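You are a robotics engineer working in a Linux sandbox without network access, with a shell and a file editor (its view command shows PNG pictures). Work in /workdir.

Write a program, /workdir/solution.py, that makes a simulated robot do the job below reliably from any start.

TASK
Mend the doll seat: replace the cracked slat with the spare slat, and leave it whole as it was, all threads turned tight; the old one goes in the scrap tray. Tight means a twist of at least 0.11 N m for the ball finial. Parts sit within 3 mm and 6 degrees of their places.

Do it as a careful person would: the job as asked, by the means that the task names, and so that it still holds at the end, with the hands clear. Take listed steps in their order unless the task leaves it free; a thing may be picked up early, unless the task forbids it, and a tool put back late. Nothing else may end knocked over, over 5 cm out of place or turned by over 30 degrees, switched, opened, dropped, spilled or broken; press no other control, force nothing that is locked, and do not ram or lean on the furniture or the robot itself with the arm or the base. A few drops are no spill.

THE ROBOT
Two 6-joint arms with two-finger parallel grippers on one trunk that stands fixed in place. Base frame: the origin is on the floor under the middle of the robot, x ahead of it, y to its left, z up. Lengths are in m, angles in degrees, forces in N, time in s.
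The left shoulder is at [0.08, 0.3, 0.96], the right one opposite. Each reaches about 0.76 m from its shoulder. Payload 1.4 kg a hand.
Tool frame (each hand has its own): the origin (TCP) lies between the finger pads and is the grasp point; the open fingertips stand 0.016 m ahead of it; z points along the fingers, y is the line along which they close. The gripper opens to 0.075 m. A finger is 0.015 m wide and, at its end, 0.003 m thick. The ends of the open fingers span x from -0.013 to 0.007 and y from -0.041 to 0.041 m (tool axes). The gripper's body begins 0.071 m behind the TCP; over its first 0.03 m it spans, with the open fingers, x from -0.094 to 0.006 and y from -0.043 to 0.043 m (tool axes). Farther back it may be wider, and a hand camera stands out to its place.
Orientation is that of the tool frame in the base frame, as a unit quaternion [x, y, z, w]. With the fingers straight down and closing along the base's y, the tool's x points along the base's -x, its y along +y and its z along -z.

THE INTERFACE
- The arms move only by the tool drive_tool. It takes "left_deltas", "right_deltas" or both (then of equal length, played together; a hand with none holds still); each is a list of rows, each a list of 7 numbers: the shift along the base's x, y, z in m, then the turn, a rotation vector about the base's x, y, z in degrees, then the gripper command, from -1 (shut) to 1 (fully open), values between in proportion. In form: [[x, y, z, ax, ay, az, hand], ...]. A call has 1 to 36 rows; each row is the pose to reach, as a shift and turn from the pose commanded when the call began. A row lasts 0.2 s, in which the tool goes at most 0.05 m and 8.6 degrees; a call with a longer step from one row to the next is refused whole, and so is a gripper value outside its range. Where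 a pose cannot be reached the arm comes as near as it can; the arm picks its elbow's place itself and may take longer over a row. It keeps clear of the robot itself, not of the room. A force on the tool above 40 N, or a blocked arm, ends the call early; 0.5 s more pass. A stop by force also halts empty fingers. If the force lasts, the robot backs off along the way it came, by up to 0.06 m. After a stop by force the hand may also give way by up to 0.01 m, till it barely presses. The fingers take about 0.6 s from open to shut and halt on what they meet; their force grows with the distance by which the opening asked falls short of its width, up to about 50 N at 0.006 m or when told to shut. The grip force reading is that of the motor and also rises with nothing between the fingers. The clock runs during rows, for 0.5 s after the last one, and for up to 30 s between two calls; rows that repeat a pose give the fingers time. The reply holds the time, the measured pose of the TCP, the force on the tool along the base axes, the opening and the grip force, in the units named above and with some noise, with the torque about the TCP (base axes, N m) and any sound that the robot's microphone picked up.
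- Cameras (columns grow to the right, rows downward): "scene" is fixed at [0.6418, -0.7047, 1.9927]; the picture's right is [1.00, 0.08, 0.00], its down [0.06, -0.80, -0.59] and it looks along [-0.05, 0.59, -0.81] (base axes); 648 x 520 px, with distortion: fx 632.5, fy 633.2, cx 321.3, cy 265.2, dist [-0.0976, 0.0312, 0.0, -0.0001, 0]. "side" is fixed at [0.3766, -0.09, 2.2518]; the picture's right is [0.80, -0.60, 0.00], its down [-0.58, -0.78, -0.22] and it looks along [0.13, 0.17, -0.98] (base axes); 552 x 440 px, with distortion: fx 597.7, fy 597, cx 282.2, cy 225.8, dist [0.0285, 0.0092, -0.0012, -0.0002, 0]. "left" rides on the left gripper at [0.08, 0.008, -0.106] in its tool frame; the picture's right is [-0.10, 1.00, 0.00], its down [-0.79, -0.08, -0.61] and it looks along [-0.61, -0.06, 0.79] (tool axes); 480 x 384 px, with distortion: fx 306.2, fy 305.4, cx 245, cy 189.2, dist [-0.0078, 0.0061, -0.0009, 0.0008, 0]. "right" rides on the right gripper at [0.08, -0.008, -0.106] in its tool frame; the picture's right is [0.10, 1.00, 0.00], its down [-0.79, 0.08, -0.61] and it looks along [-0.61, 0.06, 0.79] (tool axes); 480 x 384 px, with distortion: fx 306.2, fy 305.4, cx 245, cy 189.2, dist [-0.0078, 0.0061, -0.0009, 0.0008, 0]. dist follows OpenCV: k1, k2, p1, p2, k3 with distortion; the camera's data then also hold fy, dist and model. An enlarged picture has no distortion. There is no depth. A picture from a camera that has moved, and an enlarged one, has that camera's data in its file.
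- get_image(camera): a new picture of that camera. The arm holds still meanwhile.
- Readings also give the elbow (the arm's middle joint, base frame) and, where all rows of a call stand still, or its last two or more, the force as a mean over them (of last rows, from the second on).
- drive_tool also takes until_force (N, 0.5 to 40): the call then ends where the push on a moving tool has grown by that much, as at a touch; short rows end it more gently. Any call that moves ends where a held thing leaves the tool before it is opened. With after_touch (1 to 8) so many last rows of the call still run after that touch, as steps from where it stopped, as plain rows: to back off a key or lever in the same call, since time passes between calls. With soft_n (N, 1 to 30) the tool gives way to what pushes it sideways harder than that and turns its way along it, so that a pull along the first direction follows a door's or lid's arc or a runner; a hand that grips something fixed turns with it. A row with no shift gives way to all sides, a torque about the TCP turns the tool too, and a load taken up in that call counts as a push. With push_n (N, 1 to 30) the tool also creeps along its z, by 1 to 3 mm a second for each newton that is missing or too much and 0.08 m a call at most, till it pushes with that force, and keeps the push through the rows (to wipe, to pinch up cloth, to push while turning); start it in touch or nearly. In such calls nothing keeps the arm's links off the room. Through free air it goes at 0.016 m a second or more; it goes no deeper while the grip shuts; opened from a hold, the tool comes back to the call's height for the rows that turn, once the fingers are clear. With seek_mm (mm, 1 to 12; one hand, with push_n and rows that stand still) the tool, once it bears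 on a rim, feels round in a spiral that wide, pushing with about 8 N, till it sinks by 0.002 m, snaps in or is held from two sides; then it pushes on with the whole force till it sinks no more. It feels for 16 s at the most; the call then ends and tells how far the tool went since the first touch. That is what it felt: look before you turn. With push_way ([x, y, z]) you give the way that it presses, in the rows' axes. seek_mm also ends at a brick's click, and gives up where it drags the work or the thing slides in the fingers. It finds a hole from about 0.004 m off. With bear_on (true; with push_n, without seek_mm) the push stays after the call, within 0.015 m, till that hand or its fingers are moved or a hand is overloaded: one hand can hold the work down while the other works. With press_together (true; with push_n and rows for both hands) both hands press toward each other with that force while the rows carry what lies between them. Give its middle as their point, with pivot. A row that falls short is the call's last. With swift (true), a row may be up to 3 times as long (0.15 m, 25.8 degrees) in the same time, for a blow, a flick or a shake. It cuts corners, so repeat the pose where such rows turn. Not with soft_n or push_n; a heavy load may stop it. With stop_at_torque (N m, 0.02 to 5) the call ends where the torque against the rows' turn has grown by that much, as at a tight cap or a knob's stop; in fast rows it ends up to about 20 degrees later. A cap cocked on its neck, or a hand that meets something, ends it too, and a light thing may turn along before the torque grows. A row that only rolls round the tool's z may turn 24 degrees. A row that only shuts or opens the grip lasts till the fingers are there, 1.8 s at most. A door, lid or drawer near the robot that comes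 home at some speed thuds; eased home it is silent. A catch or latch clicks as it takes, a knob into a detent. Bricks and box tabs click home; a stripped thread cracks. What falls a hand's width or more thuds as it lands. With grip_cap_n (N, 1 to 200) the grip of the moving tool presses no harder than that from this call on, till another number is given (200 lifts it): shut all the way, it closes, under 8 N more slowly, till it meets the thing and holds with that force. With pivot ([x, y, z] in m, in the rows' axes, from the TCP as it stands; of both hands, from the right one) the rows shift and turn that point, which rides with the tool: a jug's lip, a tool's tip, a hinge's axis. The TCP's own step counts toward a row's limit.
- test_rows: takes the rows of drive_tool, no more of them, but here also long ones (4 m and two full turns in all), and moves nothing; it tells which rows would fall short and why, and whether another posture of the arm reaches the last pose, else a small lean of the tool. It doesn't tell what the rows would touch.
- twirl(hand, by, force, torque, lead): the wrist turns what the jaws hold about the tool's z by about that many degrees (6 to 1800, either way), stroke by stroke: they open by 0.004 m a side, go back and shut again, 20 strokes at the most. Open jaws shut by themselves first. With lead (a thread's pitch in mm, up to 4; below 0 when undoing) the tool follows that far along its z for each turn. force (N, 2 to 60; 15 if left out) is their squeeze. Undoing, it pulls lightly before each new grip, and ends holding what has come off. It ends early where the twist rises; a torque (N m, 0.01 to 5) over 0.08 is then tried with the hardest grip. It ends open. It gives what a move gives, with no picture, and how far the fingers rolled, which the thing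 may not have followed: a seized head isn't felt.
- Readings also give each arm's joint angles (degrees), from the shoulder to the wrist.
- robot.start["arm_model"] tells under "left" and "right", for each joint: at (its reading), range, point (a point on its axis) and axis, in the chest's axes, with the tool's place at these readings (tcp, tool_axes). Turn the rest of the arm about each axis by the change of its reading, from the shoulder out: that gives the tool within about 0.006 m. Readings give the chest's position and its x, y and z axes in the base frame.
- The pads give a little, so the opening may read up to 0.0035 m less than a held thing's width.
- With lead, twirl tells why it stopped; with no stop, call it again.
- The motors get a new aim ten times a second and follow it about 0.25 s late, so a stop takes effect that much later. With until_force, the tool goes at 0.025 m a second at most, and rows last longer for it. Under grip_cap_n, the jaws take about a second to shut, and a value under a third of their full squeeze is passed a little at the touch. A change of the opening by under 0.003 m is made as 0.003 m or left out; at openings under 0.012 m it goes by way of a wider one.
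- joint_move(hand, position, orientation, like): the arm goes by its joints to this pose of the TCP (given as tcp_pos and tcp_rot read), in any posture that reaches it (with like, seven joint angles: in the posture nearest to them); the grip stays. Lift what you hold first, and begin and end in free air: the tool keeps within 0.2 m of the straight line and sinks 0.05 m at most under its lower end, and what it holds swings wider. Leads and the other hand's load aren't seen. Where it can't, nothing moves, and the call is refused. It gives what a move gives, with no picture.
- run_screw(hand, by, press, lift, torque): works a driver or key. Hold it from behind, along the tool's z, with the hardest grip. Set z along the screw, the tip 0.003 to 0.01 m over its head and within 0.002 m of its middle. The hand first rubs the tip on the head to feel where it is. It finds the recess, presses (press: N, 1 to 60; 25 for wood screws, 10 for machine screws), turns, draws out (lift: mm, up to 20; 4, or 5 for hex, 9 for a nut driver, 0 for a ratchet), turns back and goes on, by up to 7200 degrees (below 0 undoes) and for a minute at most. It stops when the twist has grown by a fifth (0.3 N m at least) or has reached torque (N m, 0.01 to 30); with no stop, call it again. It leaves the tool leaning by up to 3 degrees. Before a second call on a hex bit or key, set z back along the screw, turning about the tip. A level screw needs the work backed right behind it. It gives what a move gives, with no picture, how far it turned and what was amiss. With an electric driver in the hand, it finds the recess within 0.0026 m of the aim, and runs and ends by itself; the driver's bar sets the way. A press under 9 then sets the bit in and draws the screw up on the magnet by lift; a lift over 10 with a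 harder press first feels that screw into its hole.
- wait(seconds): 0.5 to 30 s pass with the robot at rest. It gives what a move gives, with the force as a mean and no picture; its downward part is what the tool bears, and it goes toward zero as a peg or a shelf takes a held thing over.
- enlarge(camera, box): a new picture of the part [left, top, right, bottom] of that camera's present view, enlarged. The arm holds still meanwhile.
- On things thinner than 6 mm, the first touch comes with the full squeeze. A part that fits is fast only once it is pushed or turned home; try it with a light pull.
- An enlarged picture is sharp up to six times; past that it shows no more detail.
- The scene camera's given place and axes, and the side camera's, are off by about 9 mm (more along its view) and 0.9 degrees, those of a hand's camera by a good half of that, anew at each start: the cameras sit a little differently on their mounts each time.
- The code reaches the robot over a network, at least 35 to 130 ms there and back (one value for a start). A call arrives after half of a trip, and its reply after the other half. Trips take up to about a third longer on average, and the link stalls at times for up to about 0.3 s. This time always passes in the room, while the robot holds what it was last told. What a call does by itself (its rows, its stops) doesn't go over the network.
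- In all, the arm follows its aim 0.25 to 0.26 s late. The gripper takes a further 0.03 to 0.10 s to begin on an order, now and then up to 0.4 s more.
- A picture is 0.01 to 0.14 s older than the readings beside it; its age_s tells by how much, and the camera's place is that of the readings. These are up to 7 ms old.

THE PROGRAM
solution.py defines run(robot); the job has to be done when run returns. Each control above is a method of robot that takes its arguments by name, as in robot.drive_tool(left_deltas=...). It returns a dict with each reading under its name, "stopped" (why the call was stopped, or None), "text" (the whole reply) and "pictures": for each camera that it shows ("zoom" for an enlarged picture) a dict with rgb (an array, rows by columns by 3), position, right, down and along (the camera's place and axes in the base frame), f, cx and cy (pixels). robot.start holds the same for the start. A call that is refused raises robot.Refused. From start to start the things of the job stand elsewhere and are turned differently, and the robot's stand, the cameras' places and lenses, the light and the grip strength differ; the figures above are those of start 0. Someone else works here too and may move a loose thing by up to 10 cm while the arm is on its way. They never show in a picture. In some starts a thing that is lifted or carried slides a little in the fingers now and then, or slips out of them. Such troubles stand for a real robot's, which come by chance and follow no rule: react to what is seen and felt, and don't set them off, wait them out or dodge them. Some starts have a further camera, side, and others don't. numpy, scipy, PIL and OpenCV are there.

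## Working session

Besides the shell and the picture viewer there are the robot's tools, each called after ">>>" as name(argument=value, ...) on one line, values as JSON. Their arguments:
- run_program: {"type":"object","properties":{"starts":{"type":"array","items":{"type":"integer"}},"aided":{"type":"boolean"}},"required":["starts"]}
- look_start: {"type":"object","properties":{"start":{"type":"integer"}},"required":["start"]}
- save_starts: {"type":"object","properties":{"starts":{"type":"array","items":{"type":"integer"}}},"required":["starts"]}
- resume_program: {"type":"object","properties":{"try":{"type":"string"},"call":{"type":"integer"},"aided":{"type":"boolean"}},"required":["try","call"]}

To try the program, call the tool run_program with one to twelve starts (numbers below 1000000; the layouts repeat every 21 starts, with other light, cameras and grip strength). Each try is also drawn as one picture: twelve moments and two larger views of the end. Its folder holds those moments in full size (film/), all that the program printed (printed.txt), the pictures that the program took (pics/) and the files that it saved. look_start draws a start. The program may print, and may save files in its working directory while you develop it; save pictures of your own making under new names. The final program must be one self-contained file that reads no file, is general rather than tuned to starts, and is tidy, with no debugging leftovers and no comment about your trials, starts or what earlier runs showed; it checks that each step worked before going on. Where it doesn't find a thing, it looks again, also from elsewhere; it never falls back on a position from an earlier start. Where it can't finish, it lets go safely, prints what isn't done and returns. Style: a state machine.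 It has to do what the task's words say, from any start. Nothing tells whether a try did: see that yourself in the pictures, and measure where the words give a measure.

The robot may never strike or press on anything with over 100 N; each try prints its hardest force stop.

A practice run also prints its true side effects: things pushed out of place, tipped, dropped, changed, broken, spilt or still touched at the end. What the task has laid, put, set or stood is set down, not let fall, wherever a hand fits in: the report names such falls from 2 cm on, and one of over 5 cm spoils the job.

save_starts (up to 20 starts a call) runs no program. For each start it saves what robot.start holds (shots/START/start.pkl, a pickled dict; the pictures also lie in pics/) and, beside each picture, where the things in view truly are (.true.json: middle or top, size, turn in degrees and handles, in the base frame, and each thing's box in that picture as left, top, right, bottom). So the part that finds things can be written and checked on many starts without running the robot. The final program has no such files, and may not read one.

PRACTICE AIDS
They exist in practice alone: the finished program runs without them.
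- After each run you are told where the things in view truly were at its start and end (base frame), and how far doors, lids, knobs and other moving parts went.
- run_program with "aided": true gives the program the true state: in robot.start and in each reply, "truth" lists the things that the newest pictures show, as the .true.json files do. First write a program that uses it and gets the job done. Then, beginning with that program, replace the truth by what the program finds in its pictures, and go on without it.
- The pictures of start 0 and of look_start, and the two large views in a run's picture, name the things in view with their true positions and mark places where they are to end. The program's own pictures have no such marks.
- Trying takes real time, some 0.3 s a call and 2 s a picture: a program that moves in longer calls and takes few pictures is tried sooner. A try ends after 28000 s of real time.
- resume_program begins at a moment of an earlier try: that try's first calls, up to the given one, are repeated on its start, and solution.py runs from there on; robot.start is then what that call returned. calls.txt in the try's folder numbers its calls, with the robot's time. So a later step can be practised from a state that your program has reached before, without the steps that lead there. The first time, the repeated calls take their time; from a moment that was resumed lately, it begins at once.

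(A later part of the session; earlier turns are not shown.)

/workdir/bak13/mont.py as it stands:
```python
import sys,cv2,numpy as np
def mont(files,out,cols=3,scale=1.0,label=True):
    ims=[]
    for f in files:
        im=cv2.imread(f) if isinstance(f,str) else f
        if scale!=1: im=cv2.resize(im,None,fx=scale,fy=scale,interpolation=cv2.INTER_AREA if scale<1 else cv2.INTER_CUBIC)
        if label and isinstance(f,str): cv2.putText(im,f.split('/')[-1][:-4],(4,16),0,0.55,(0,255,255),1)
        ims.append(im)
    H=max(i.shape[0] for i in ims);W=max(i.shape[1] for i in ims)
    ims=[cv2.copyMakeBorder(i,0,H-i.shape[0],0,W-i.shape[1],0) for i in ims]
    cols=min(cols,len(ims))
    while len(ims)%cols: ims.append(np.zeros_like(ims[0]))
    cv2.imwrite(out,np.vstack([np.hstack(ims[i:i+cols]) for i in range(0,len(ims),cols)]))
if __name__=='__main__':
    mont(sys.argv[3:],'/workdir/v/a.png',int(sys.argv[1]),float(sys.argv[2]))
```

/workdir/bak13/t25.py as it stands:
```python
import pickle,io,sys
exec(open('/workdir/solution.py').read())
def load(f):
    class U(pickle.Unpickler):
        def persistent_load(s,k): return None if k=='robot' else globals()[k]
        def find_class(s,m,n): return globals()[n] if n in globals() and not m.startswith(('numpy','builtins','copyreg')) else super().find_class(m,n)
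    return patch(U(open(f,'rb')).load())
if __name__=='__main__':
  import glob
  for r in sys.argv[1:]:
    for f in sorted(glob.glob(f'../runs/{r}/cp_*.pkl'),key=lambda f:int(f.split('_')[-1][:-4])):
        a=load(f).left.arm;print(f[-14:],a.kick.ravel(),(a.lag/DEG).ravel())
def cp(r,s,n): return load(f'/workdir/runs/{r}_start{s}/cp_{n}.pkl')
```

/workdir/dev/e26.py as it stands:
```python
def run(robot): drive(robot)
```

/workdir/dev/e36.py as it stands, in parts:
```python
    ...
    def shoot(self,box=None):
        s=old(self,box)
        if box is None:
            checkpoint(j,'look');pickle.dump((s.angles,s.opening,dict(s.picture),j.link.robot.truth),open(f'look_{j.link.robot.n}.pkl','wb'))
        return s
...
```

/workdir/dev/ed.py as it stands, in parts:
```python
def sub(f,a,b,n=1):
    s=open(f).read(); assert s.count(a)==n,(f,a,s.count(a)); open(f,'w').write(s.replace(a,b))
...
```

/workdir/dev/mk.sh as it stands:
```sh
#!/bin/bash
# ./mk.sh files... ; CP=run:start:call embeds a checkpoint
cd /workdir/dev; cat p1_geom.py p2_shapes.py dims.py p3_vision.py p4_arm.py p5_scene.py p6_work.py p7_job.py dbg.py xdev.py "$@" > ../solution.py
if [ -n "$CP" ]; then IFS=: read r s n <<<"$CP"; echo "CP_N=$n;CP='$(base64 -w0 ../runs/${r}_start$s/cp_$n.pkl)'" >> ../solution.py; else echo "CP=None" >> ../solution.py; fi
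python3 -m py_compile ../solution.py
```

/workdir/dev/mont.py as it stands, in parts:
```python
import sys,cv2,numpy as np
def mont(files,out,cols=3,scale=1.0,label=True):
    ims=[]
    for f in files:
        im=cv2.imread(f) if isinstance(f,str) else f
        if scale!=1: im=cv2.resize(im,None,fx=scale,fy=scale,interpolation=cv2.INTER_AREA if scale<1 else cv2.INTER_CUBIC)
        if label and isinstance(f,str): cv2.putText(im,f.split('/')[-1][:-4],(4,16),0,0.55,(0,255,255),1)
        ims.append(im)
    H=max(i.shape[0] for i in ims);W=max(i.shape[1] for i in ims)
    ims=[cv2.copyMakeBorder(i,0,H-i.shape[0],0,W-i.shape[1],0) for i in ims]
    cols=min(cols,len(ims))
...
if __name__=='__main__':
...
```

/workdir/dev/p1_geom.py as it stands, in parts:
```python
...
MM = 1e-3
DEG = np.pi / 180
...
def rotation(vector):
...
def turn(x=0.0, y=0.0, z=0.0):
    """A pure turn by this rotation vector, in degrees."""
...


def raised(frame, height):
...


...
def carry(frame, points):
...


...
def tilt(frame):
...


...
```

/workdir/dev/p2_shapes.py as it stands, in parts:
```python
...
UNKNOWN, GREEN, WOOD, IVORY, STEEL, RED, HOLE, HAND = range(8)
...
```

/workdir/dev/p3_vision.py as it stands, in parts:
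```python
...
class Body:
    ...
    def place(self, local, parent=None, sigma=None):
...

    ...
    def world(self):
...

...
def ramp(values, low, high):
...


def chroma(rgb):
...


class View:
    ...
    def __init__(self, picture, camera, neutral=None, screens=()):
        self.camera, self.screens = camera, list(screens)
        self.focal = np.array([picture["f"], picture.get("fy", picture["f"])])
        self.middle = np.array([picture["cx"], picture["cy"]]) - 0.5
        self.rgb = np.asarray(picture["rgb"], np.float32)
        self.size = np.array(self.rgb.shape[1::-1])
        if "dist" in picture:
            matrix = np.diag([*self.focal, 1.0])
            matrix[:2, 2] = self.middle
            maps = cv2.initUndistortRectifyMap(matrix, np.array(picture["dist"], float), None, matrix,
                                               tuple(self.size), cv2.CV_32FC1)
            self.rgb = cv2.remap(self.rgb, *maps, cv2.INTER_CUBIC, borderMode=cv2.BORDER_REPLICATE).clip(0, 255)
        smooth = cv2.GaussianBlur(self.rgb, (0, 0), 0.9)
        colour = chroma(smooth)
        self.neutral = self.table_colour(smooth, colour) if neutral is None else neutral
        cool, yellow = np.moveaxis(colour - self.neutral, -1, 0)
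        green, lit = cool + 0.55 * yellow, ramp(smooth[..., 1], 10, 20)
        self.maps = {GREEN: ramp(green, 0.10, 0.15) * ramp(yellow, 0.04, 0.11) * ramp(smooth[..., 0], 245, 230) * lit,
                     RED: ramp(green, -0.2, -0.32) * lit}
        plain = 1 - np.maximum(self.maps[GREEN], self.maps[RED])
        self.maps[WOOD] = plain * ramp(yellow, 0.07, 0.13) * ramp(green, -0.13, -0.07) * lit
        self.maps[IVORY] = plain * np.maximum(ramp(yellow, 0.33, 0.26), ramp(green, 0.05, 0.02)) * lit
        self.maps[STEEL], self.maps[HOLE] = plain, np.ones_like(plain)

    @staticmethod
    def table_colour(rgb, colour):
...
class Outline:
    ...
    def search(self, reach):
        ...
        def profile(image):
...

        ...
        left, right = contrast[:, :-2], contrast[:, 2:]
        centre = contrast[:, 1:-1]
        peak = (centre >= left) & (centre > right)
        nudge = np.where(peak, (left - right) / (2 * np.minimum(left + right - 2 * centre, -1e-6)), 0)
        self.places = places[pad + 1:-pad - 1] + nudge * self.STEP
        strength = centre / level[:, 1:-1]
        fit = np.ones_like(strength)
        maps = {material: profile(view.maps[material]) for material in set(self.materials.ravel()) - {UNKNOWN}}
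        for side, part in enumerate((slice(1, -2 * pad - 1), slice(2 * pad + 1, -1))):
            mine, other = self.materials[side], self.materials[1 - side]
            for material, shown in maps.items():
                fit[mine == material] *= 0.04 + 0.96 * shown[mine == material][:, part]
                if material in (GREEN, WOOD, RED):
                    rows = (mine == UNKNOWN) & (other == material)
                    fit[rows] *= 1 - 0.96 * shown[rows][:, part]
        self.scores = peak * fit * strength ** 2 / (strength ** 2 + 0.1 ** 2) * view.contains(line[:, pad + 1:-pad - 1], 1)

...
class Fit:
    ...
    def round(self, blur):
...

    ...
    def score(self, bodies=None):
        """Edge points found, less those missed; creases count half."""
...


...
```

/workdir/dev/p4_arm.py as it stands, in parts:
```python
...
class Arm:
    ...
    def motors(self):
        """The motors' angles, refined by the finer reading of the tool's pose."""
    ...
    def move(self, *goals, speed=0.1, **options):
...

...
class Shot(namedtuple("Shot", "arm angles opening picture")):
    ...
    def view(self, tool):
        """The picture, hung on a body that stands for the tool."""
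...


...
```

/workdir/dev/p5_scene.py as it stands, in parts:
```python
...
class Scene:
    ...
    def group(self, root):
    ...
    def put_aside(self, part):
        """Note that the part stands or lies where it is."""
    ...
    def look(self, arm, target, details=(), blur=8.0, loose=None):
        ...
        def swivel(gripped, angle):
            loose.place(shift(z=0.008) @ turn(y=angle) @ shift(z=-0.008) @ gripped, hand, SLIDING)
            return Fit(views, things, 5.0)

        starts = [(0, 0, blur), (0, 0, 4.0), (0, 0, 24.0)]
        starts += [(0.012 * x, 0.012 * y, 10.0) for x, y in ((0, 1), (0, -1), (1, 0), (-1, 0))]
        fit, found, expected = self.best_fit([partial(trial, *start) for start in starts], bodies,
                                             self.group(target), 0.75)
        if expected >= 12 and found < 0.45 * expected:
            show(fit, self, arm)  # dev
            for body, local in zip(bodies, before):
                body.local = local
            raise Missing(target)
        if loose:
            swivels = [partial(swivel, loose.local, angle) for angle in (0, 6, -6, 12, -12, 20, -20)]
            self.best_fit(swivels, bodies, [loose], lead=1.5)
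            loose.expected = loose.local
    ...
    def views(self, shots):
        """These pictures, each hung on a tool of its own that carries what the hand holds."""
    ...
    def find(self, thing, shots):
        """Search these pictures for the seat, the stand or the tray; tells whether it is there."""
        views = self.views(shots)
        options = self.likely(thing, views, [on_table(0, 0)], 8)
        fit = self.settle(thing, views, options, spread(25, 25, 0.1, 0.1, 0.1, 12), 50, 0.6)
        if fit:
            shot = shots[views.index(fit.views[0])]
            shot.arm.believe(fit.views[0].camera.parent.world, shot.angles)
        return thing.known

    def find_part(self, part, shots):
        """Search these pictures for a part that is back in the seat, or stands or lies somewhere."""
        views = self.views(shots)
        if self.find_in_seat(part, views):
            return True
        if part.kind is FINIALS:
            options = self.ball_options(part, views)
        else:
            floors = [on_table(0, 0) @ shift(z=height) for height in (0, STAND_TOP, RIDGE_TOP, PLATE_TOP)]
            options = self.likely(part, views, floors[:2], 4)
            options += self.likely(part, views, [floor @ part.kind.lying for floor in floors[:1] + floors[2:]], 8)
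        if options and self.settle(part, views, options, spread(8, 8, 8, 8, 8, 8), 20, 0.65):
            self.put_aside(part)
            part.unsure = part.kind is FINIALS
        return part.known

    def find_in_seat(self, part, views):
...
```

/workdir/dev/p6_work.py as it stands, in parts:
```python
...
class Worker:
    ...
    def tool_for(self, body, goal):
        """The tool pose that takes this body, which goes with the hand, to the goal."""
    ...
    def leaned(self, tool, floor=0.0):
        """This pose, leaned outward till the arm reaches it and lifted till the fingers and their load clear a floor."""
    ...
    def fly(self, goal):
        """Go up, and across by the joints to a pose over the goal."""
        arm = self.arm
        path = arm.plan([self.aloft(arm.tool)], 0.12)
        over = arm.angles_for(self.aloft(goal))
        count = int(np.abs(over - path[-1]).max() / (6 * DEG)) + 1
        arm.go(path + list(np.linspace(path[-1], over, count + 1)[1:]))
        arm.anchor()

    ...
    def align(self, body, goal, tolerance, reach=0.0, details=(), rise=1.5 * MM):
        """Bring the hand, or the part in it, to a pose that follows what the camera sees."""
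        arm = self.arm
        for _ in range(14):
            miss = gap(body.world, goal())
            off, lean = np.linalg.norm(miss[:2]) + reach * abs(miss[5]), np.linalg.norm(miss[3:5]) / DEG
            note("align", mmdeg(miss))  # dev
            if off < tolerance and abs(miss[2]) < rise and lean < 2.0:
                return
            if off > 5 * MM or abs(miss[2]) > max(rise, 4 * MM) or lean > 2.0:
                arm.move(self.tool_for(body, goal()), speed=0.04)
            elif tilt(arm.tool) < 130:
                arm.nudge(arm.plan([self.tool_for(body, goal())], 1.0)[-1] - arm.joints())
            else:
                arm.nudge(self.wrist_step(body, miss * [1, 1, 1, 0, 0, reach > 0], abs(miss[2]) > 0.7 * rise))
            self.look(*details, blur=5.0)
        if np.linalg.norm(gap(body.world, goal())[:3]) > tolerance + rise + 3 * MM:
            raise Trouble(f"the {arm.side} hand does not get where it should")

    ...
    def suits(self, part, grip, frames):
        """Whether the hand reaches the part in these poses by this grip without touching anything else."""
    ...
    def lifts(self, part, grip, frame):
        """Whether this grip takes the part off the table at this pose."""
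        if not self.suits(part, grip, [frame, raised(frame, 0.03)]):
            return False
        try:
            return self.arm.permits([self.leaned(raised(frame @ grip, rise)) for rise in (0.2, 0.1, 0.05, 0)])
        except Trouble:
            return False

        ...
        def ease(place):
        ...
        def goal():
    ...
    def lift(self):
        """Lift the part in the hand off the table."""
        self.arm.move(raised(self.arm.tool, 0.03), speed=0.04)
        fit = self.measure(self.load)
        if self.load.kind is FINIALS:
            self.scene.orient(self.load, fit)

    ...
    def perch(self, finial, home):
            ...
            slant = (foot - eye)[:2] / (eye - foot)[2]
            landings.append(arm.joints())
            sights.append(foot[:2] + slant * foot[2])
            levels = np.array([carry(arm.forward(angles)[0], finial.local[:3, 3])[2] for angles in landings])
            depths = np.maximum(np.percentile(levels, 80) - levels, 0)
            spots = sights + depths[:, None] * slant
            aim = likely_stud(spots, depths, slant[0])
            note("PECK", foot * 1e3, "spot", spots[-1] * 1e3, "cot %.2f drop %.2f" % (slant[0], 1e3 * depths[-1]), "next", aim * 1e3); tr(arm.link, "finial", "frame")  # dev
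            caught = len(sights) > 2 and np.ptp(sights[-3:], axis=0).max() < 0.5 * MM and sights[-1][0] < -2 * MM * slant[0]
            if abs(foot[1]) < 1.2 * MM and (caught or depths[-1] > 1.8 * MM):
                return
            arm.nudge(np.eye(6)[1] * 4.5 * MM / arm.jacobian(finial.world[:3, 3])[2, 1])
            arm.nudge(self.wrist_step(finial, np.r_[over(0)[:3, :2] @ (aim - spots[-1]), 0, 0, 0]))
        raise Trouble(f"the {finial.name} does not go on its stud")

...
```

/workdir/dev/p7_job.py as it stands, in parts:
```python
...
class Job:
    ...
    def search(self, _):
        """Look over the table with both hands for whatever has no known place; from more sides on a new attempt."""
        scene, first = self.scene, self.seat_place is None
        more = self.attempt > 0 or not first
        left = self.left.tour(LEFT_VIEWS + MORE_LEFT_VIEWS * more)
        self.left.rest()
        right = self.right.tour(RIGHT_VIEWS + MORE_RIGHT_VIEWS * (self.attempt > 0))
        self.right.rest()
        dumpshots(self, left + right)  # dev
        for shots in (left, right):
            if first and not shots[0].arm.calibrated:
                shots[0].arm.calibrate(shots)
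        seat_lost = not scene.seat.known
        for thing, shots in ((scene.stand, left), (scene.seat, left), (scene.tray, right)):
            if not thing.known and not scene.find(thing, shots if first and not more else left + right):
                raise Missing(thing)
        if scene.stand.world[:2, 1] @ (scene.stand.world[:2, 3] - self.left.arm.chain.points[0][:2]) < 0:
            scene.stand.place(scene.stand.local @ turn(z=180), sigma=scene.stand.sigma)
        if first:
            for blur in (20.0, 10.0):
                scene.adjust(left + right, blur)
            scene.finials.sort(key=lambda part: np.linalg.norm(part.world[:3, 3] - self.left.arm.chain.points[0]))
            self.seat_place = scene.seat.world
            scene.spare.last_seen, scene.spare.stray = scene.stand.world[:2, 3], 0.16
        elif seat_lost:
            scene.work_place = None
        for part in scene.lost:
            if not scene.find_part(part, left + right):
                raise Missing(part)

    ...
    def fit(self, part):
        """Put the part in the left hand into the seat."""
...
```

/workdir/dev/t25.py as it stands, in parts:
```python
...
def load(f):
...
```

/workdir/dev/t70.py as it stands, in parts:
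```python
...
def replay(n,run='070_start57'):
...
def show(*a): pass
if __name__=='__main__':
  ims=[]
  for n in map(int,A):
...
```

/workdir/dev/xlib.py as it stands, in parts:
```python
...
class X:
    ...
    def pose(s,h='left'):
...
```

View /workdir/v/a.png

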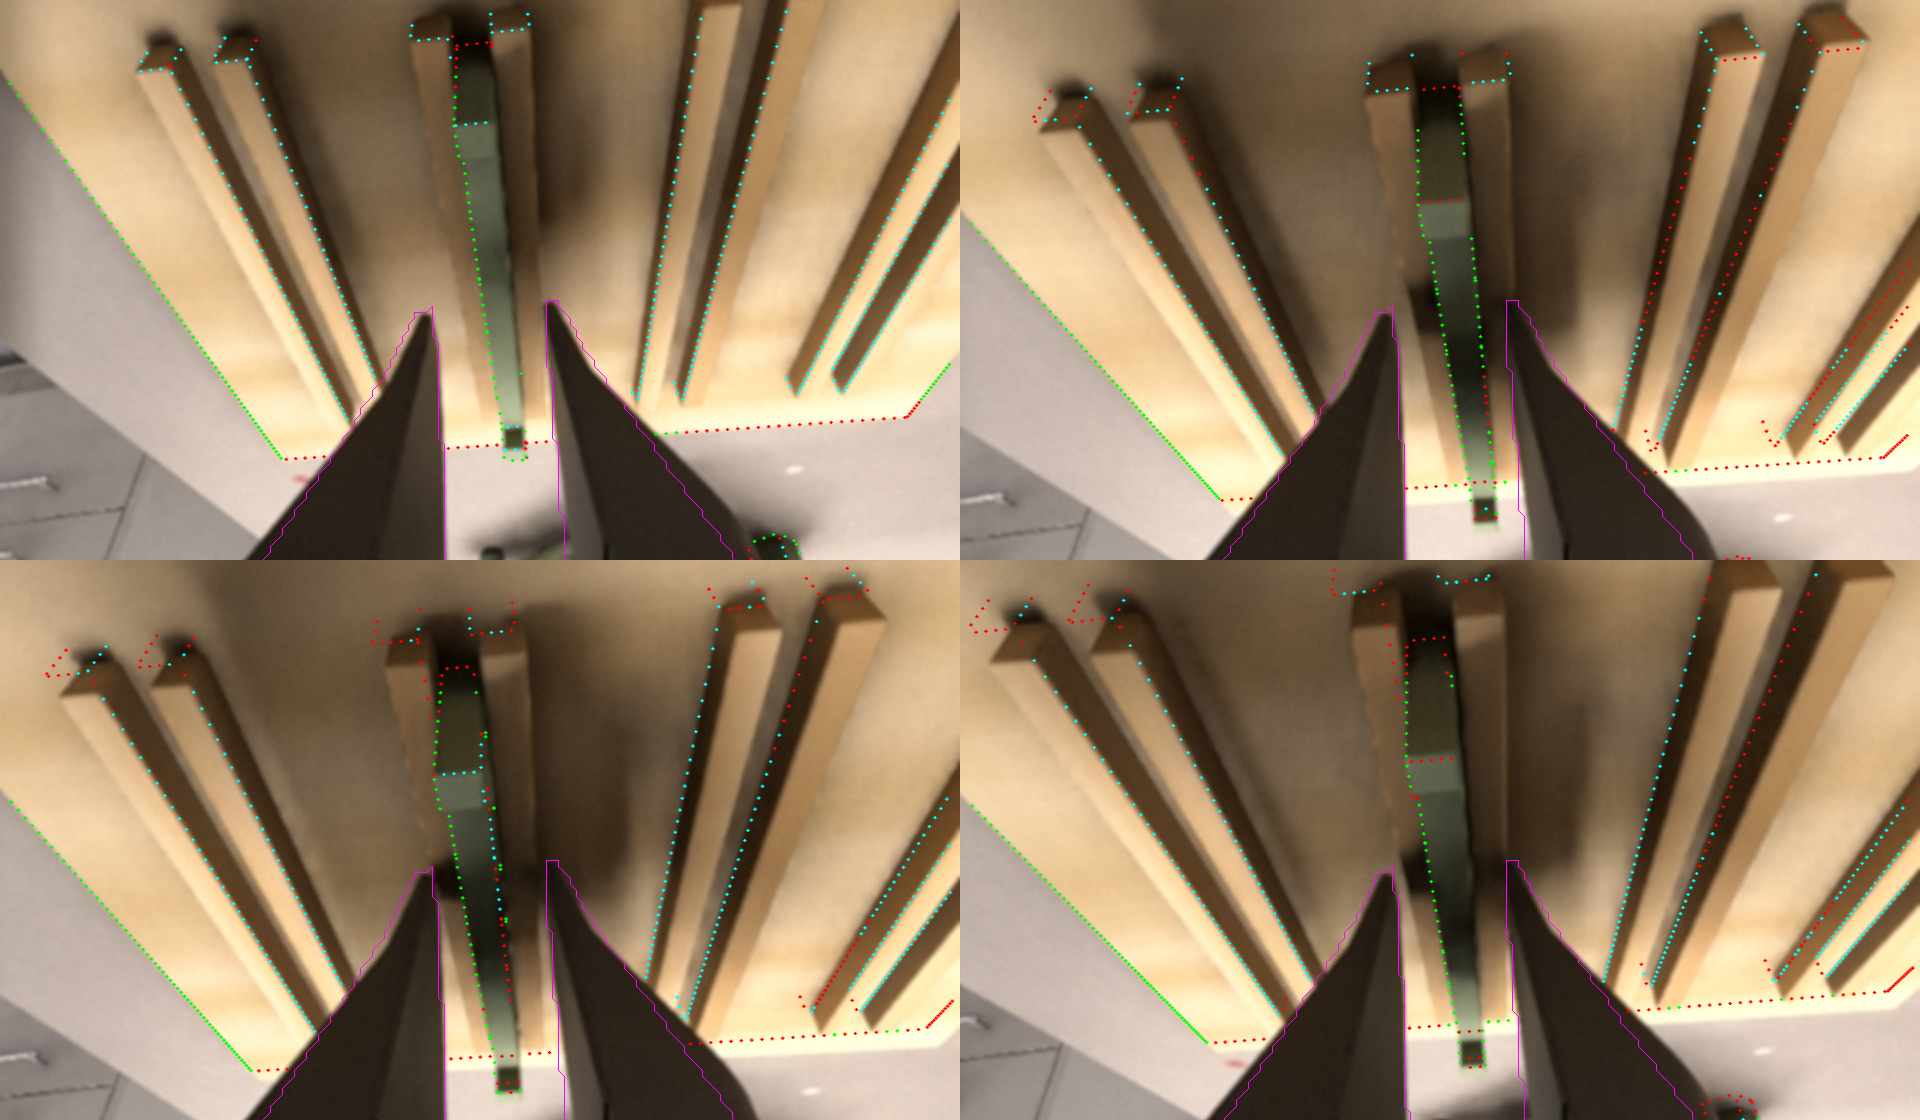

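```bash
cd /workdir/dev; cat > t71.py <<'E'
import sys
src=open('/workdir/dev/t70.py').read().split("if __name__=='__main__':\n  ims")[0];exec(src)
j,arm=replay(51);v=arm.shoot().view(arm.body);print(v.neutral)
for r in range(215,250,2):
    c=chroma(v.rgb[r,400])-v.neutral;print(r,v.rgb[r,400].round(),c,round(float(v.maps[WOOD][r,400]),2),round(float(v.maps[GREEN][r,400]),2))
E
python3 t71.py; ls /workdir/shots | head -50 | tr '\n' ' '; ls /workdir/runs/070_start46/pics | head -30 | tr '\n' ' '; ls /workdir/runs/069_start5*/shots_* | wc -l
```

```text
[-0.08  0.07]
215 [254. 231. 176.] [-0.01  0.19] 1.0 0.0
217 [255. 234. 178.] [-0.   0.2] 1.0 0.0
219 [255. 236. 181.] [0.01 0.19] 1.0 0.0
221 [253. 237. 180.] [0.02 0.2 ] 1.0 0.0
223 [255. 240. 182.] [0.02 0.2 ] 1.0 0.0
225 [253. 242. 185.] [0.04 0.19] 1.0 0.0
227 [254. 245. 191.] [0.05 0.18] 1.0 0.0
229 [255. 253. 203.] [0.07 0.15] 1.0 0.0
231 [255. 255. 213.] [0.08 0.11] 0.67 0.0
233 [255. 255. 221.] [0.08 0.07] 0.06 0.0
235 [255. 255. 226.] [0.08 0.05] 0.0 0.0
237 [255. 255. 227.] [0.08 0.05] 0.0 0.0
239 [255. 255. 227.] [0.08 0.05] 0.0 0.0
241 [245. 230. 209.] [0.02 0.03] 0.0 0.0
243 [240. 222. 206.] [0.01 0.  ] 0.0 0.0
245 [238. 217. 204.] [-0.01 -0.01] 0.0 0.0
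247 [234. 215. 200.] [-0. -0.] 0.0 0.0
249 [229. 210. 195.] [0.   0.01] 0.0 0.0
0 1 10 11 12 13 14 15 16 17 18 19 2 20 21 22 23 24 25 26 27 28 29 3 30 31 32 33 34 35 36 37 38 39 4 5 6 7 8 9 000_left.json 000_left.png 000_right.json 000_right.png 000_scene.json 000_scene.png 000_side.json 000_side.png 003_left.json 003_left.png 007_left.json 007_left.png 010_left.json 010_left.png 014_left.json 014_left.png 018_left.json 018_left.png 022_left.json 022_left.png 028_right.json 028_right.png 032_right.json 032_right.png 035_right.json 035_right.png 039_right.json 039_right.png 046_left.json 046_left.png 10
```

```bash
cd /workdir/dev; mkdir -p ../bak15; cp p*.py dims.py xdev.py ../bak15/; python3 - <<'E'
from ed import *
f='p3_vision.py'
sub(f,"""        self.maps[STEEL], self.maps[HOLE] = plain, np.ones_like(plain)
""","""        self.maps[STEEL], self.maps[HOLE] = plain, np.ones_like(plain)
        self.glare = ramp(smooth[..., 1], 246, 252) * ramp(smooth[..., 2], 250, 242)    # may be wood, washed out
""")
sub(f,"""        for side, part in enumerate((slice(1, -2 * pad - 1), slice(2 * pad + 1, -1))):
""","""        glare = profile(view.glare)
        for side, part in enumerate((slice(1, -2 * pad - 1), slice(2 * pad + 1, -1))):
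""")
sub(f,"""                fit[mine == material] *= 0.04 + 0.96 * shown[mine == material][:, part]
""","""                possible = np.maximum(shown, glare) if material == WOOD else shown
                fit[mine == material] *= 0.04 + 0.96 * possible[mine == material][:, part]
""")
E
./mk.sh e26.py; python3 t70.py 49 51 163 209
```

```text
49 [-0.    0.74  0.2  -0.03  0.12  0.16] tool z 790.7 (105, 115) (46, 58) 121.6 15.7 spare slat [  0.5  -29.79   9.03   0.23   0.05  -0.04]
51 [ 0.16 -1.18  0.19  0.14  0.07 -0.41] tool z 760.8 (98, 102) (45, 57) 113.9 16.4 spare slat [  0.63 -29.68   9.01   0.33   0.08   0.04]
163 [ 0.54 -0.15  0.25  0.19 -0.01 -0.08] tool z 761.9 (103, 115) (42, 55) 120.1 16.4 spare slat [  1.43 -29.9    8.99   0.43   0.11   0.2 ]
209 [-3.65  1.45 -4.15 -0.62  0.53  0.01] tool z 759.7 (103, 110) (42, 60) 119.3 13.7 spare slat [  4.13 -30.03   8.94   0.32   0.41   0.32]
```

View /workdir/v/a.png

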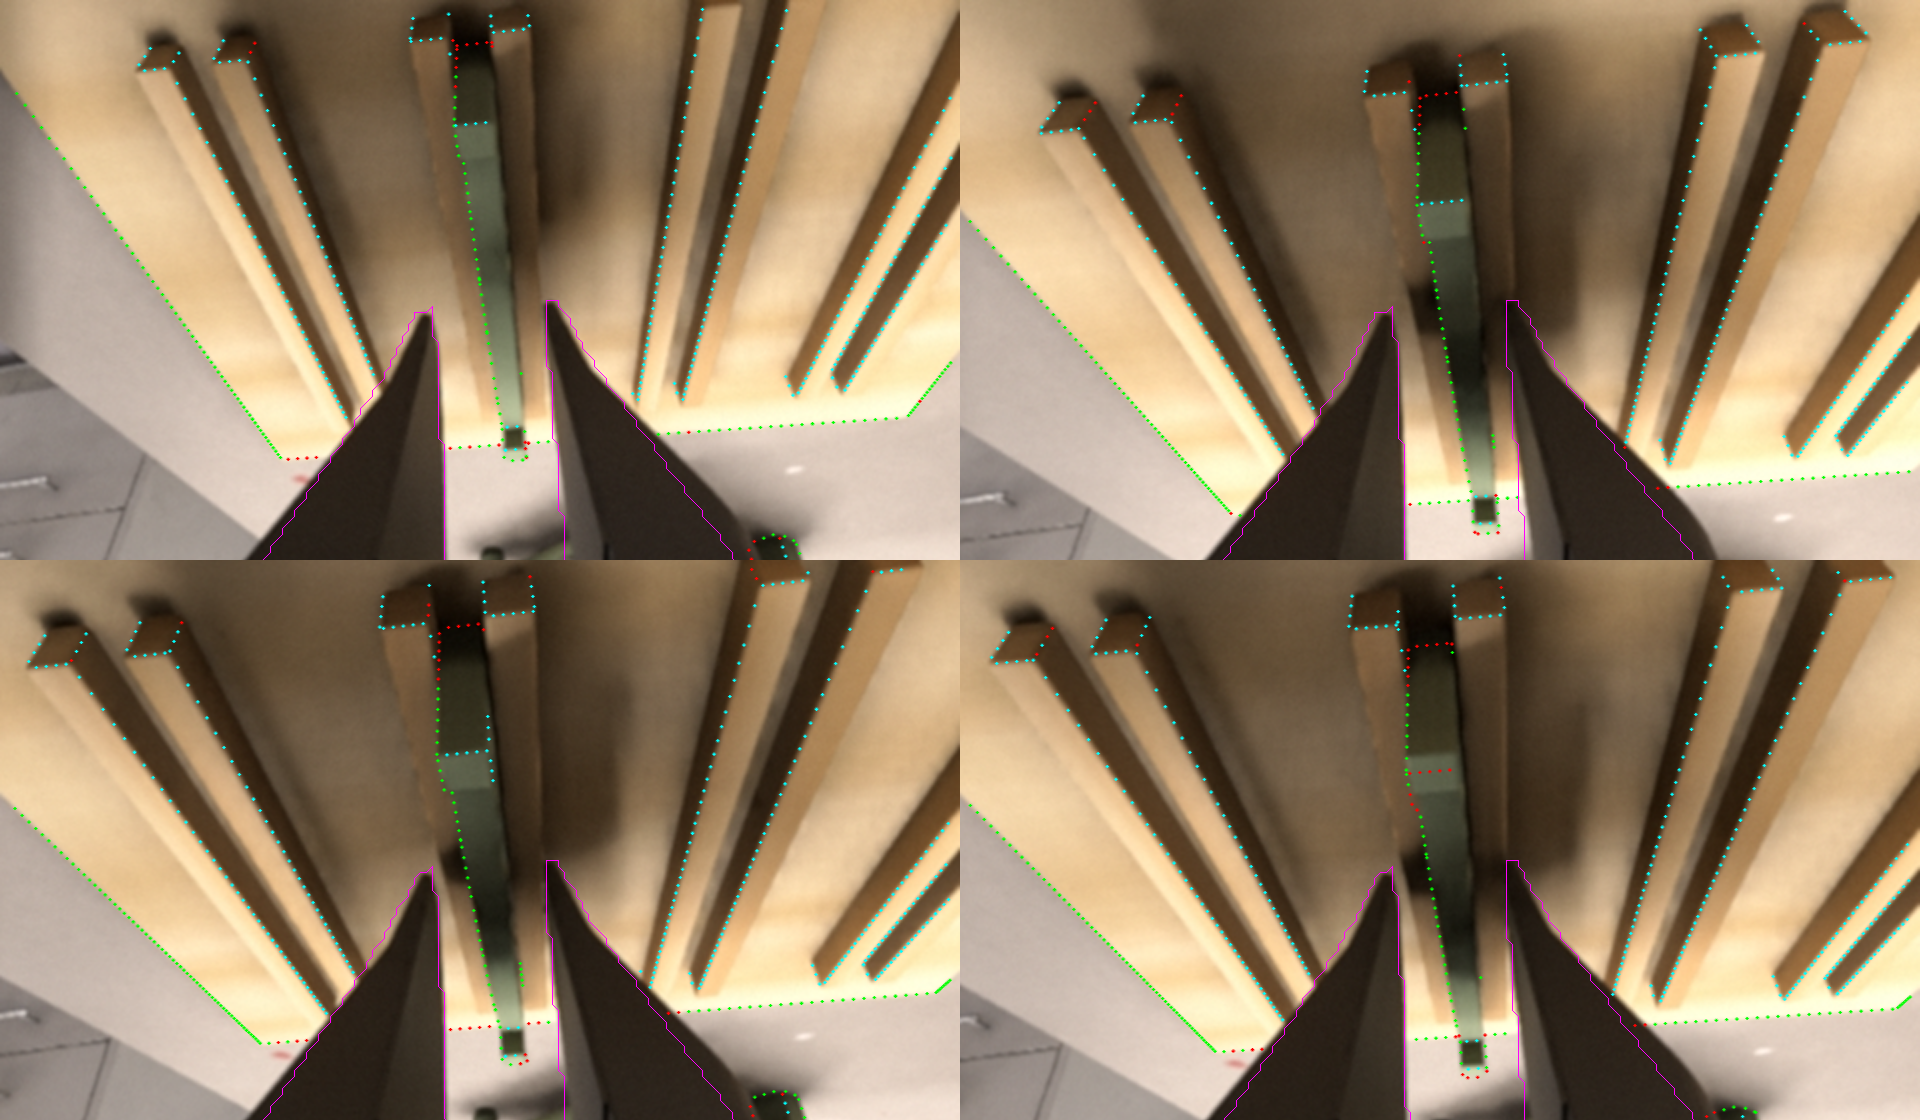

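```bash
cd /workdir/dev; python3 - <<'E'
import cv2
from mont import mont
ims=[cv2.imread(f'/workdir/runs/069_start{s}/f{n:04d}.jpg')[:,:480] for s,n in ((46,431),(46,507),(58,451),(63,434),(57,501),(57,873))]
mont([cv2.resize(i,None,fx=1.3,fy=1.3) for i in ims],'/workdir/v/a.png',3)
E
```

```text
(no output)
```

View /workdir/v/a.png

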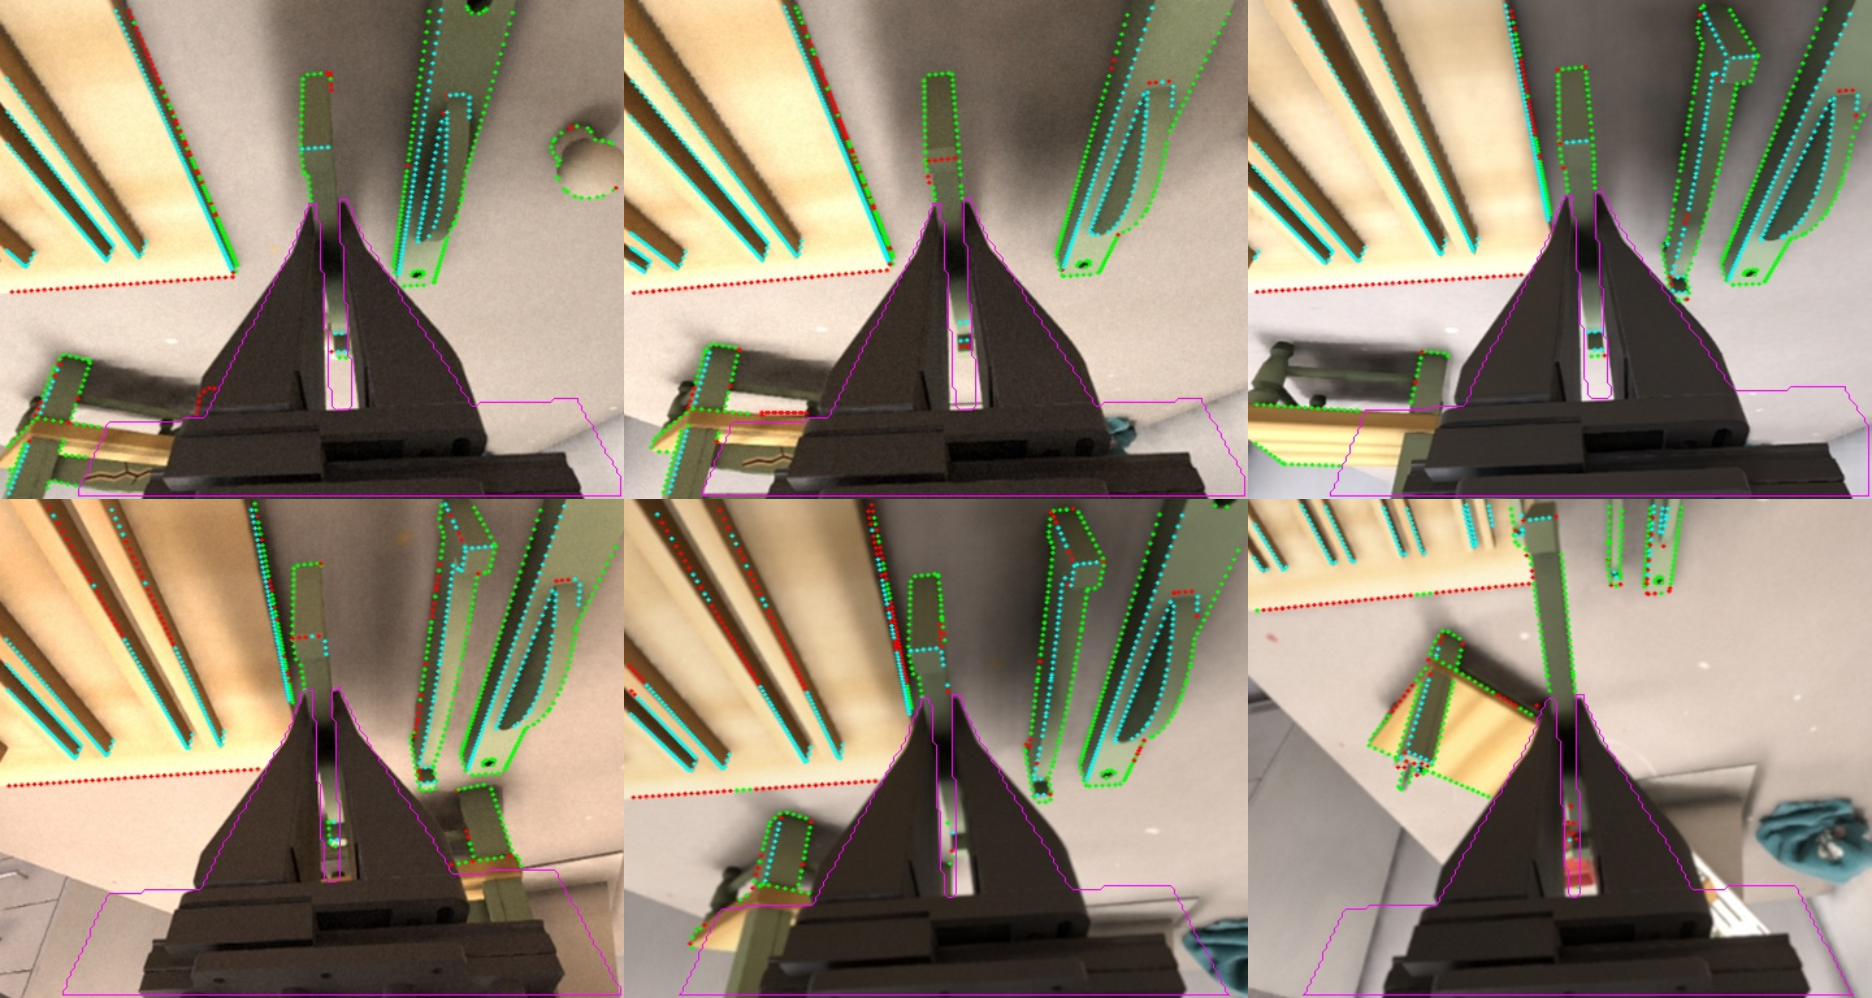

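```bash
cd /workdir/dev; grep -B12 "TROUBLE" ../runs/069_start60/log.txt | cut -c1-170 | tail -16; cat > t72.py <<'E'
exec(open('t25.py').read().split("if __name__=='__main__':\n  import glob")[0])
j=load('/workdir/runs/070_start57/cp_49.pkl');a=j.left.arm
print(a.chain.limits/DEG)
for e in range(0,60,5):
    q=a.chain.zero.copy();q[2]=e*DEG
    fr=np.eye(4)
    for ax,p,an in list(zip(a.chain.axes,a.chain.points,q-a.chain.zero))[:3]:
        s=rotation(ax*an);fr=fr@pose(p-s@p,s)
    print(e,round(np.linalg.norm(carry(fr,a.chain.points[3])-a.chain.points[1])*1e3,1))
E
python3 t72.py
```

```text
1063 align [ 5.84  3.08 -1.5   1.04 -1.54 -0.1 ]
      look#657 [-0.5 -0.2 -0.4 -3.   1.2 -0.4] seat [375. 130.] 20 seat:14/15 stand:52/60 middle:40/44 topsla:65/75 toprai:63/65 spares:53/53
1064 align [ 5.85  3.06 -1.51  1.01 -1.53 -0.09]
      look#659 [-0.5 -0.2 -0.4 -3.   1.2 -0.3] seat [375. 129.] 20 seat:15/16 stand:53/60 middle:39/44 topsla:67/76 toprai:61/65 spares:53/53
1066 align [ 5.89  3.03 -1.51  1.09 -1.56 -0.08]
      look#661 [-0.5 -0.1 -0.4 -3.   1.3 -0.4] seat [376. 130.] 19 seat:16/16 stand:52/59 middle:44/47 topsla:69/79 toprai:61/65 spares:50/51
1068 align [ 5.76  3.33 -1.51  0.38 -1.7   0.34]
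      look#663 [-0.5 -0.1 -0.4 -3.   1.3 -0.4] seat [376. 130.] 19 seat:16/16 stand:49/60 middle:43/45 topsla:72/79 toprai:63/64 spares:51/51
1069 align [ 5.83  3.22 -1.52  0.64 -1.52  0.18]
      look#665 [-0.5 -0.1 -0.4 -3.   1.3 -0.4] seat [376. 130.] 19 seat:17/17 stand:49/61 middle:38/44 topsla:69/83 toprai:62/64 spares:52/52
1071 align [ 5.84  3.21 -1.45  0.77 -1.4   0.16]
      look#667 [-0.5 -0.1 -0.4 -3.   1.4 -0.3] seat [376. 130.] 19 seat:17/17 stand:50/60 middle:40/44 topsla:72/79 toprai:63/64 spares:50/52
TROUBLE 1072.2 fetch Trouble('the left hand does not get where it should') ['fetch', 'take', 'close_on', 'align']
[[-148.  173.]
 [ -88.  118.]
 [   2.  175.]
 [ -88.   88.]
 [   2.  178.]
 [-118.  118.]]
0 512.5
5 514.7
10 516.0
15 516.2
20 515.5
25 513.8
30 511.1
35 507.4
40 502.8
45 497.2
50 490.7
55 483.2
```

```bash
cd /workdir/runs; for d in 068_start* 069_start*; do echo -n "$d: "; grep -A1 " home " $d/log.txt | grep "spare s" | tail -1 | cut -c12-130; grep -A1 "cp .*\(fetch\|park\) spare" $d/log.txt | grep "fetch by\|place" | cut -c5-70 | tr -s ' ' | tr '\n' ';'; echo; done
```

```text
068_start44:  ('doll se', 504, 214, 815, -11.0, 0) ('spare s', 515, 271, 802, 169.0, 1) ('back sl', 516, 271, 836, -11.0, 1)
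 fetch by left [-22. 0. 32.5 0. -15. 0. ];
068_start45:  ('doll se', 457, 119, 815, -26.0, 0) ('spare s', 484, 172, 801, -27.0, 0) ('back sl', 483, 173, 835, -27.0, 0)
 fetch by left [-22. 0. 32.5 0. -15. 0. ];
068_start46:  fetch by left [-40. 0. 33. -18.82 0. 179.01]; place [ 0. 160. 0. 0. 0. 0.];
068_start47:  ('doll se', 402, 87, 815, -14.0, 0) ('spare s', 416, 145, 801, -14.0, 0) ('back sl', 416, 144, 836, -14.0, 2)
fetch by left [40. 0. 32. 0. 0. 0.];place [ -0. 127. 9. 0. 0. 0.]; fetch by left [-22. 0. 29. 0. -15. 0.];
068_start48:  ('doll se', 486, 197, 815, 3.0, 0) ('spare s', 484, 255, 801, -177.0, 1) ('back sl', 484, 256, 836, 3.0, 1)
 fetch by left [-22. 0. 32.5 0. -15. 0. ];
068_start49:  ('doll se', 449, 92, 815, -21.0, 0) ('spare s', 470, 146, 801, -21.0, 0) ('back sl', 471, 147, 835, -21.0, 0)
fetch by left [-40. 0. 33. -18.82 0. 179.01];
068_start50:  ('doll se', 374, 46, 815, -8.0, 0) ('spare s', 382, 104, 802, -8.0, 1) ('back sl', 382, 105, 836, -8.0, 1)
fetch by left [40. 0. 32. 0. 0. 0.];place [ 0. 127. 9. 0. 0. 0.];fetch by left [-22. 0. 29. 0. -15. 0.];
068_start51:  ('doll se', 410, 64, 815, -13.0, 0) ('spare s', 424, 122, 801, -14.0, 0) ('back sl', 423, 122, 837, -14.0, 2)
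 fetch by left [40. 0. 33. 0. 12. 0.]; place [ 0. 127. 9. 0. 0. 0.]; fetch by left [-22. 0. 29. 0. -15. 0.];
068_start52:  ('doll se', 367, 62, 815, -67.0, 0) ('spare s', 422, 85, 802, -68.0, 1) ('back sl', 422, 85, 837, -68.0, 2)
 fetch by left [40. 0. 33. 0. 6. 0.]; place [ -0. 127. 9. 0. 0. 0.]; fetch by left [-22. 0. 29. 0. -15. 0.];
068_start53:  ('doll se', 427, 145, 815, -60.0, 0) ('spare s', 478, 174, 801, -61.0, 1) ('back sl', 478, 175, 835, -61.0, 1)
place [ -0. 127. 9. 0. 0. 0.]; fetch by left [-22. 0. 29. 0. -15. 0.];
068_start54:  ('doll se', 441, 91, 815, -50.0, 0) ('spare s', 486, 129, 801, 130.0, 1) ('back sl', 486, 130, 836, -50.0, 1)
 fetch by left [-22. 0. 32.5 0. -15. 0. ];
068_start55:  ('doll se', 409, 122, 815, -58.0, 0) ('spare s', 459, 153, 801, -59.0, 0) ('back sl', 458, 153, 835, -58.0, 0)
fetch by left [-20. 0. 32. 0. 0. 180.]; fetch by left [40. 0. 32. 0. 0. 0.]; place [ -0. 127. 9. 0. -0. 180.]; fetch by left [-22. 0. 29. 0. -15. 0.];
069_start45:  ('doll se', 457, 119, 815, -30.0, 0) ('spare s', 487, 170, 801, -30.0, 0) ('back sl', 487, 171, 835, -30.0, 0)
 fetch by left [-22. 0. 32.5 0. -15. 0. ];
069_start46:  ('doll se', 457, 97, 815, 9.0, 0) ('spare s', 449, 155, 801, 9.0, 0) ('back sl', 449, 155, 836, 8.0, 1)
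 fetch by left [40. 0. 33. 0. 12. 0.]; place [ 40. 160. 0. 0. 0. 0.]; fetch by left [-22. 0. 29. 0. -15. 0.];
069_start56:  ('doll se', 416, 98, 815, -72.0, 0) ('spare s', 472, 116, 802, -72.0, 1) ('back sl', 472, 116, 836, -72.0, 1)
 fetch by left [-22. 0. 32.5 0. -15. 0. ];
069_start57:  ('doll se', 484, 123, 815, -9.0, 0) ('spare s', 494, 181, 801, -9.0, 1) ('back sl', 494, 181, 835, -9.0, 1)
 fetch by left [-22. 0. 32.5 0. -15. 0. ]; fetch by left [ 16. -0. 33. 31.26 -0. 177.27]; fetch by left [ 0. 0. 32. 0. 0. 180.]; place [ 40. 160. 0. 0. -0. 180.]; place [ 80. 160. 0. 0. 0. 180.]; place [ 0. 160. 0. 0. 0. 180.]; fetch by left [ 22. -0. 29. 23.49 -0. 178.46];
069_start58:  ('doll se', 425, 94, 815, -59.0, 0) ('spare s', 475, 124, 801, -59.0, 0) ('back sl', 475, 124, 835, -59.0, 0)
 fetch by left [40. 0. 32. 0. 0. 0.]; place [ 40. 160. 0. 0. 0. 0.]; fetch by left [-22. 0. 29. 0. -15. 0.];
069_start59:  ('doll se', 438, 293, 815, -63.0, 0) ('spare s', 491, 319, 801, 116.0, 1) ('back sl', 491, 319, 835, -63.0, 1)
 fetch by left [-22. 0. 32.5 0. -15. 0. ];
069_start60:  ('doll se', 387, 77, 815, 19.0, 0) ('spare s', 368, 133, 801, 19.0, 0) ('back sl', 367, 133, 835, 19.0, 0)
fetch by left [-40. 0. 33. -9.42 0. 179.75]; place [ 0. 127. 9. 0. -0. 180.]; fetch by left [ 22. -0. 29. 23.49 -0. 178.46]; fetch by left [ 16. -0. 31. 31.26 -0. 177.27];
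069_start61:  ('doll se', 508, 323, 815, 9.0, 0) ('spare s', 499, 381, 801, -171.0, 0) ('back sl', 500, 381, 835, 9.0, 0)
fetch by left [-22. 0. 32.5 0. -15. 0. ];
069_start62:  ('doll se', 402, 112, 815, -83.0, 0) ('spare s', 461, 120, 801, -83.0, 0) ('back sl', 461, 120, 835, -83.0, 0)
 fetch by left [ 22. -0. 32.5 23.49 -0. 178.46];
069_start63:  ('doll se', 519, 228, 815, 40.0, 0) ('spare s', 481, 273, 801, 40.0, 0) ('back sl', 481, 272, 835, 40.0, 0)
 fetch by left [-40. 0. 32. 0. 0. 180.];
069_start64:  ('doll se', 432, 65, 815, -56.0, 0) ('spare s', 480, 98, 801, 124.0, 0)
 fetch by left [-20. 0. 32. 0. 0. 180.]; place [ -0. 127. 9. 0. 0. 0.]; fetch by left [-22. 0. 29. 0. -15. 0.];
069_start65:  ('doll se', 499, 214, 815, -11.0, 0) ('spare s', 511, 272, 802, 168.0, 1) ('back sl', 511, 272, 836, -12.0, 1)
 fetch by left [-22. 0. 32.5 0. -15. 0. ];
```

```bash
cd /workdir/dev; python3 - <<'E'
from ed import *
f='p5_scene.py'
sub(f,"if expected >= 12 and found < 0.45 * expected:","if expected >= 12 and found < 0.45 * expected and fit.score(self.group(target)) < 5:")
sub(f,"""        views = self.views(shots)
        if self.find_in_seat(part, views):""","""        views, former = self.views(shots), part.world
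        if self.find_in_seat(part, views):""")
sub(f,"""20, 0.65):
            self.put_aside(part)""","""20, 0.65):
            if part.world[:3, 0] @ former[:3, 0] < 0:   # both ends look alike: keep them as they were
                part.place(part.world @ turn(z=180))
            self.put_aside(part)""")
f='p7_job.py'
sub(f,"""            scene.spare.last_seen, scene.spare.stray =""","""            scene.spare.place(scene.stand.world)
            scene.spare.last_seen, scene.spare.stray =""")
f='p6_work.py'
sub(f,"""        arm = self.arm
        for _ in range(14):
""","""        arm, before = self.arm, np.inf
        for _ in range(14):
""")
sub(f,"""            if off > 5 * MM or abs(miss[2]) > max(rise, 4 * MM) or lean > 2.0:
                arm.move(self.tool_for(body, goal()), speed=0.04)
            elif tilt(arm.tool) < 130:
""","""            far = off > 5 * MM or abs(miss[2]) > max(rise, 4 * MM) or lean > 2.0
            stuck, before = np.abs(arm.motors() - before).max() < 0.15 * DEG, arm.motors()
            if far and not stuck:
                arm.move(self.tool_for(body, goal()), speed=0.04)
            elif far or tilt(arm.tool) < 130:
""")
sub(f,"if not self.suits(part, grip, [frame, raised(frame, 0.03)]):","if self.arm.ease(frame @ grip) < 0 or not self.suits(part, grip, [frame, raised(frame, 0.03)]):")
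sub(f,"self.arm.move(raised(self.arm.tool, 0.03), speed=0.04)","self.arm.move(self.leaned(raised(self.arm.tool, 0.03)), speed=0.04)")
sub(f,"""            caught = len(sights) > 2 and np.ptp(sights[-3:], axis=0).max() < 0.5 * MM and sights[-1][0] < -2 * MM * slant[0]
""","""            stays = len(sights) > 2 and np.ptp(sights[-3:], axis=0).max() < 0.5 * MM
            caught = stays and (len(sights) > 4 or sights[-1][0] < -2 * MM * slant[0])
""")
E
./mk.sh e26.py; python3 fin.py; awk 'length>120 && !/# dev$/ {print FILENAME": "FNR": "$0}' p[1-7]*.py dims.py
```

```text
2568 lines
[(433, 123), (873, 123), (1441, 126), (1581, 121), (1657, 124), (1733, 122), (1737, 127), (1767, 125), (1860, 122), (1900, 123), (2160, 123), (2198, 123), (2281, 126), (2353, 123), (2508, 121)]
p3_vision.py: 204:         self.scores = peak * fit * strength ** 2 / (strength ** 2 + 0.1 ** 2) * view.contains(line[:, pad + 1:-pad - 1], 1)
p4_arm.py: 291:             pulse[active] = (np.sign(left) * half)[active] * (self.kick[which] + 1.6 * np.sqrt(np.abs(left[active]) / DEG))
p5_scene.py: 459:         balls = [(*guess, view) for view in views for floor, allowed in ((STAND_TOP / 2, on_table_top), (PLATE_TOP, on_plate))
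p6_work.py: 94:         """This pose, leaned outward till the arm reaches it and lifted till the fingers and their load clear a floor."""
p6_work.py: 171:         """The change of the wrist's joints that makes good a small miss in place and heading; the shoulder mends height."""
p6_work.py: 247:         """Where a finial stands, if need be set down a little askew; then where it lies with its foot to the far side."""
p6_work.py: 251:         aside, rims, lanes = ([shift(*spot) @ turn(z=azimuth(self.arm, spot)) for spot in carry(self.scene.stand.world, group)]
p6_work.py: 281:             apart = min(clearance([Body(place, part.shape)], [other]) - 0.015 * (other in scene.finials) for other in others)
p6_work.py: 376:         goals = [self.scene.seat.world @ raised(home, height - home[2, 3]) @ lean for height, lean in zip(heights, leans)]
p6_work.py: 417:             return self.swing(part, min(part.world[2, 3] - place[2, 3], drop + 2 * MM)) @ stand.world @ raised(local, drop)
p6_work.py: 688:         length = np.clip(np.linalg.norm(pull) - 2.5 * MM, 0, (6 if 1 * MM < finial.undone < THREAD - 1.5 * MM else 3) * MM)
p6_work.py: 726:         """Whether the gripped finial is off its thread; if it may be, a small lift shows whether the seat stays behind."""
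p7_job.py: 28:         self.left, self.right = (Worker(arm, self.scene, rest) for arm, rest in zip(self.scene.arms, (LEFT_REST, RIGHT_REST)))
p7_job.py: 102:         return [*(scene.spare if slat is self.cracked else slat for slat in scene.slats), scene.rail, *scene.finials[::-1]]
p7_job.py: 261:         best = next((option for option in options if ease(option) >= EASY), None) or max(options, key=ease, default=None)
```

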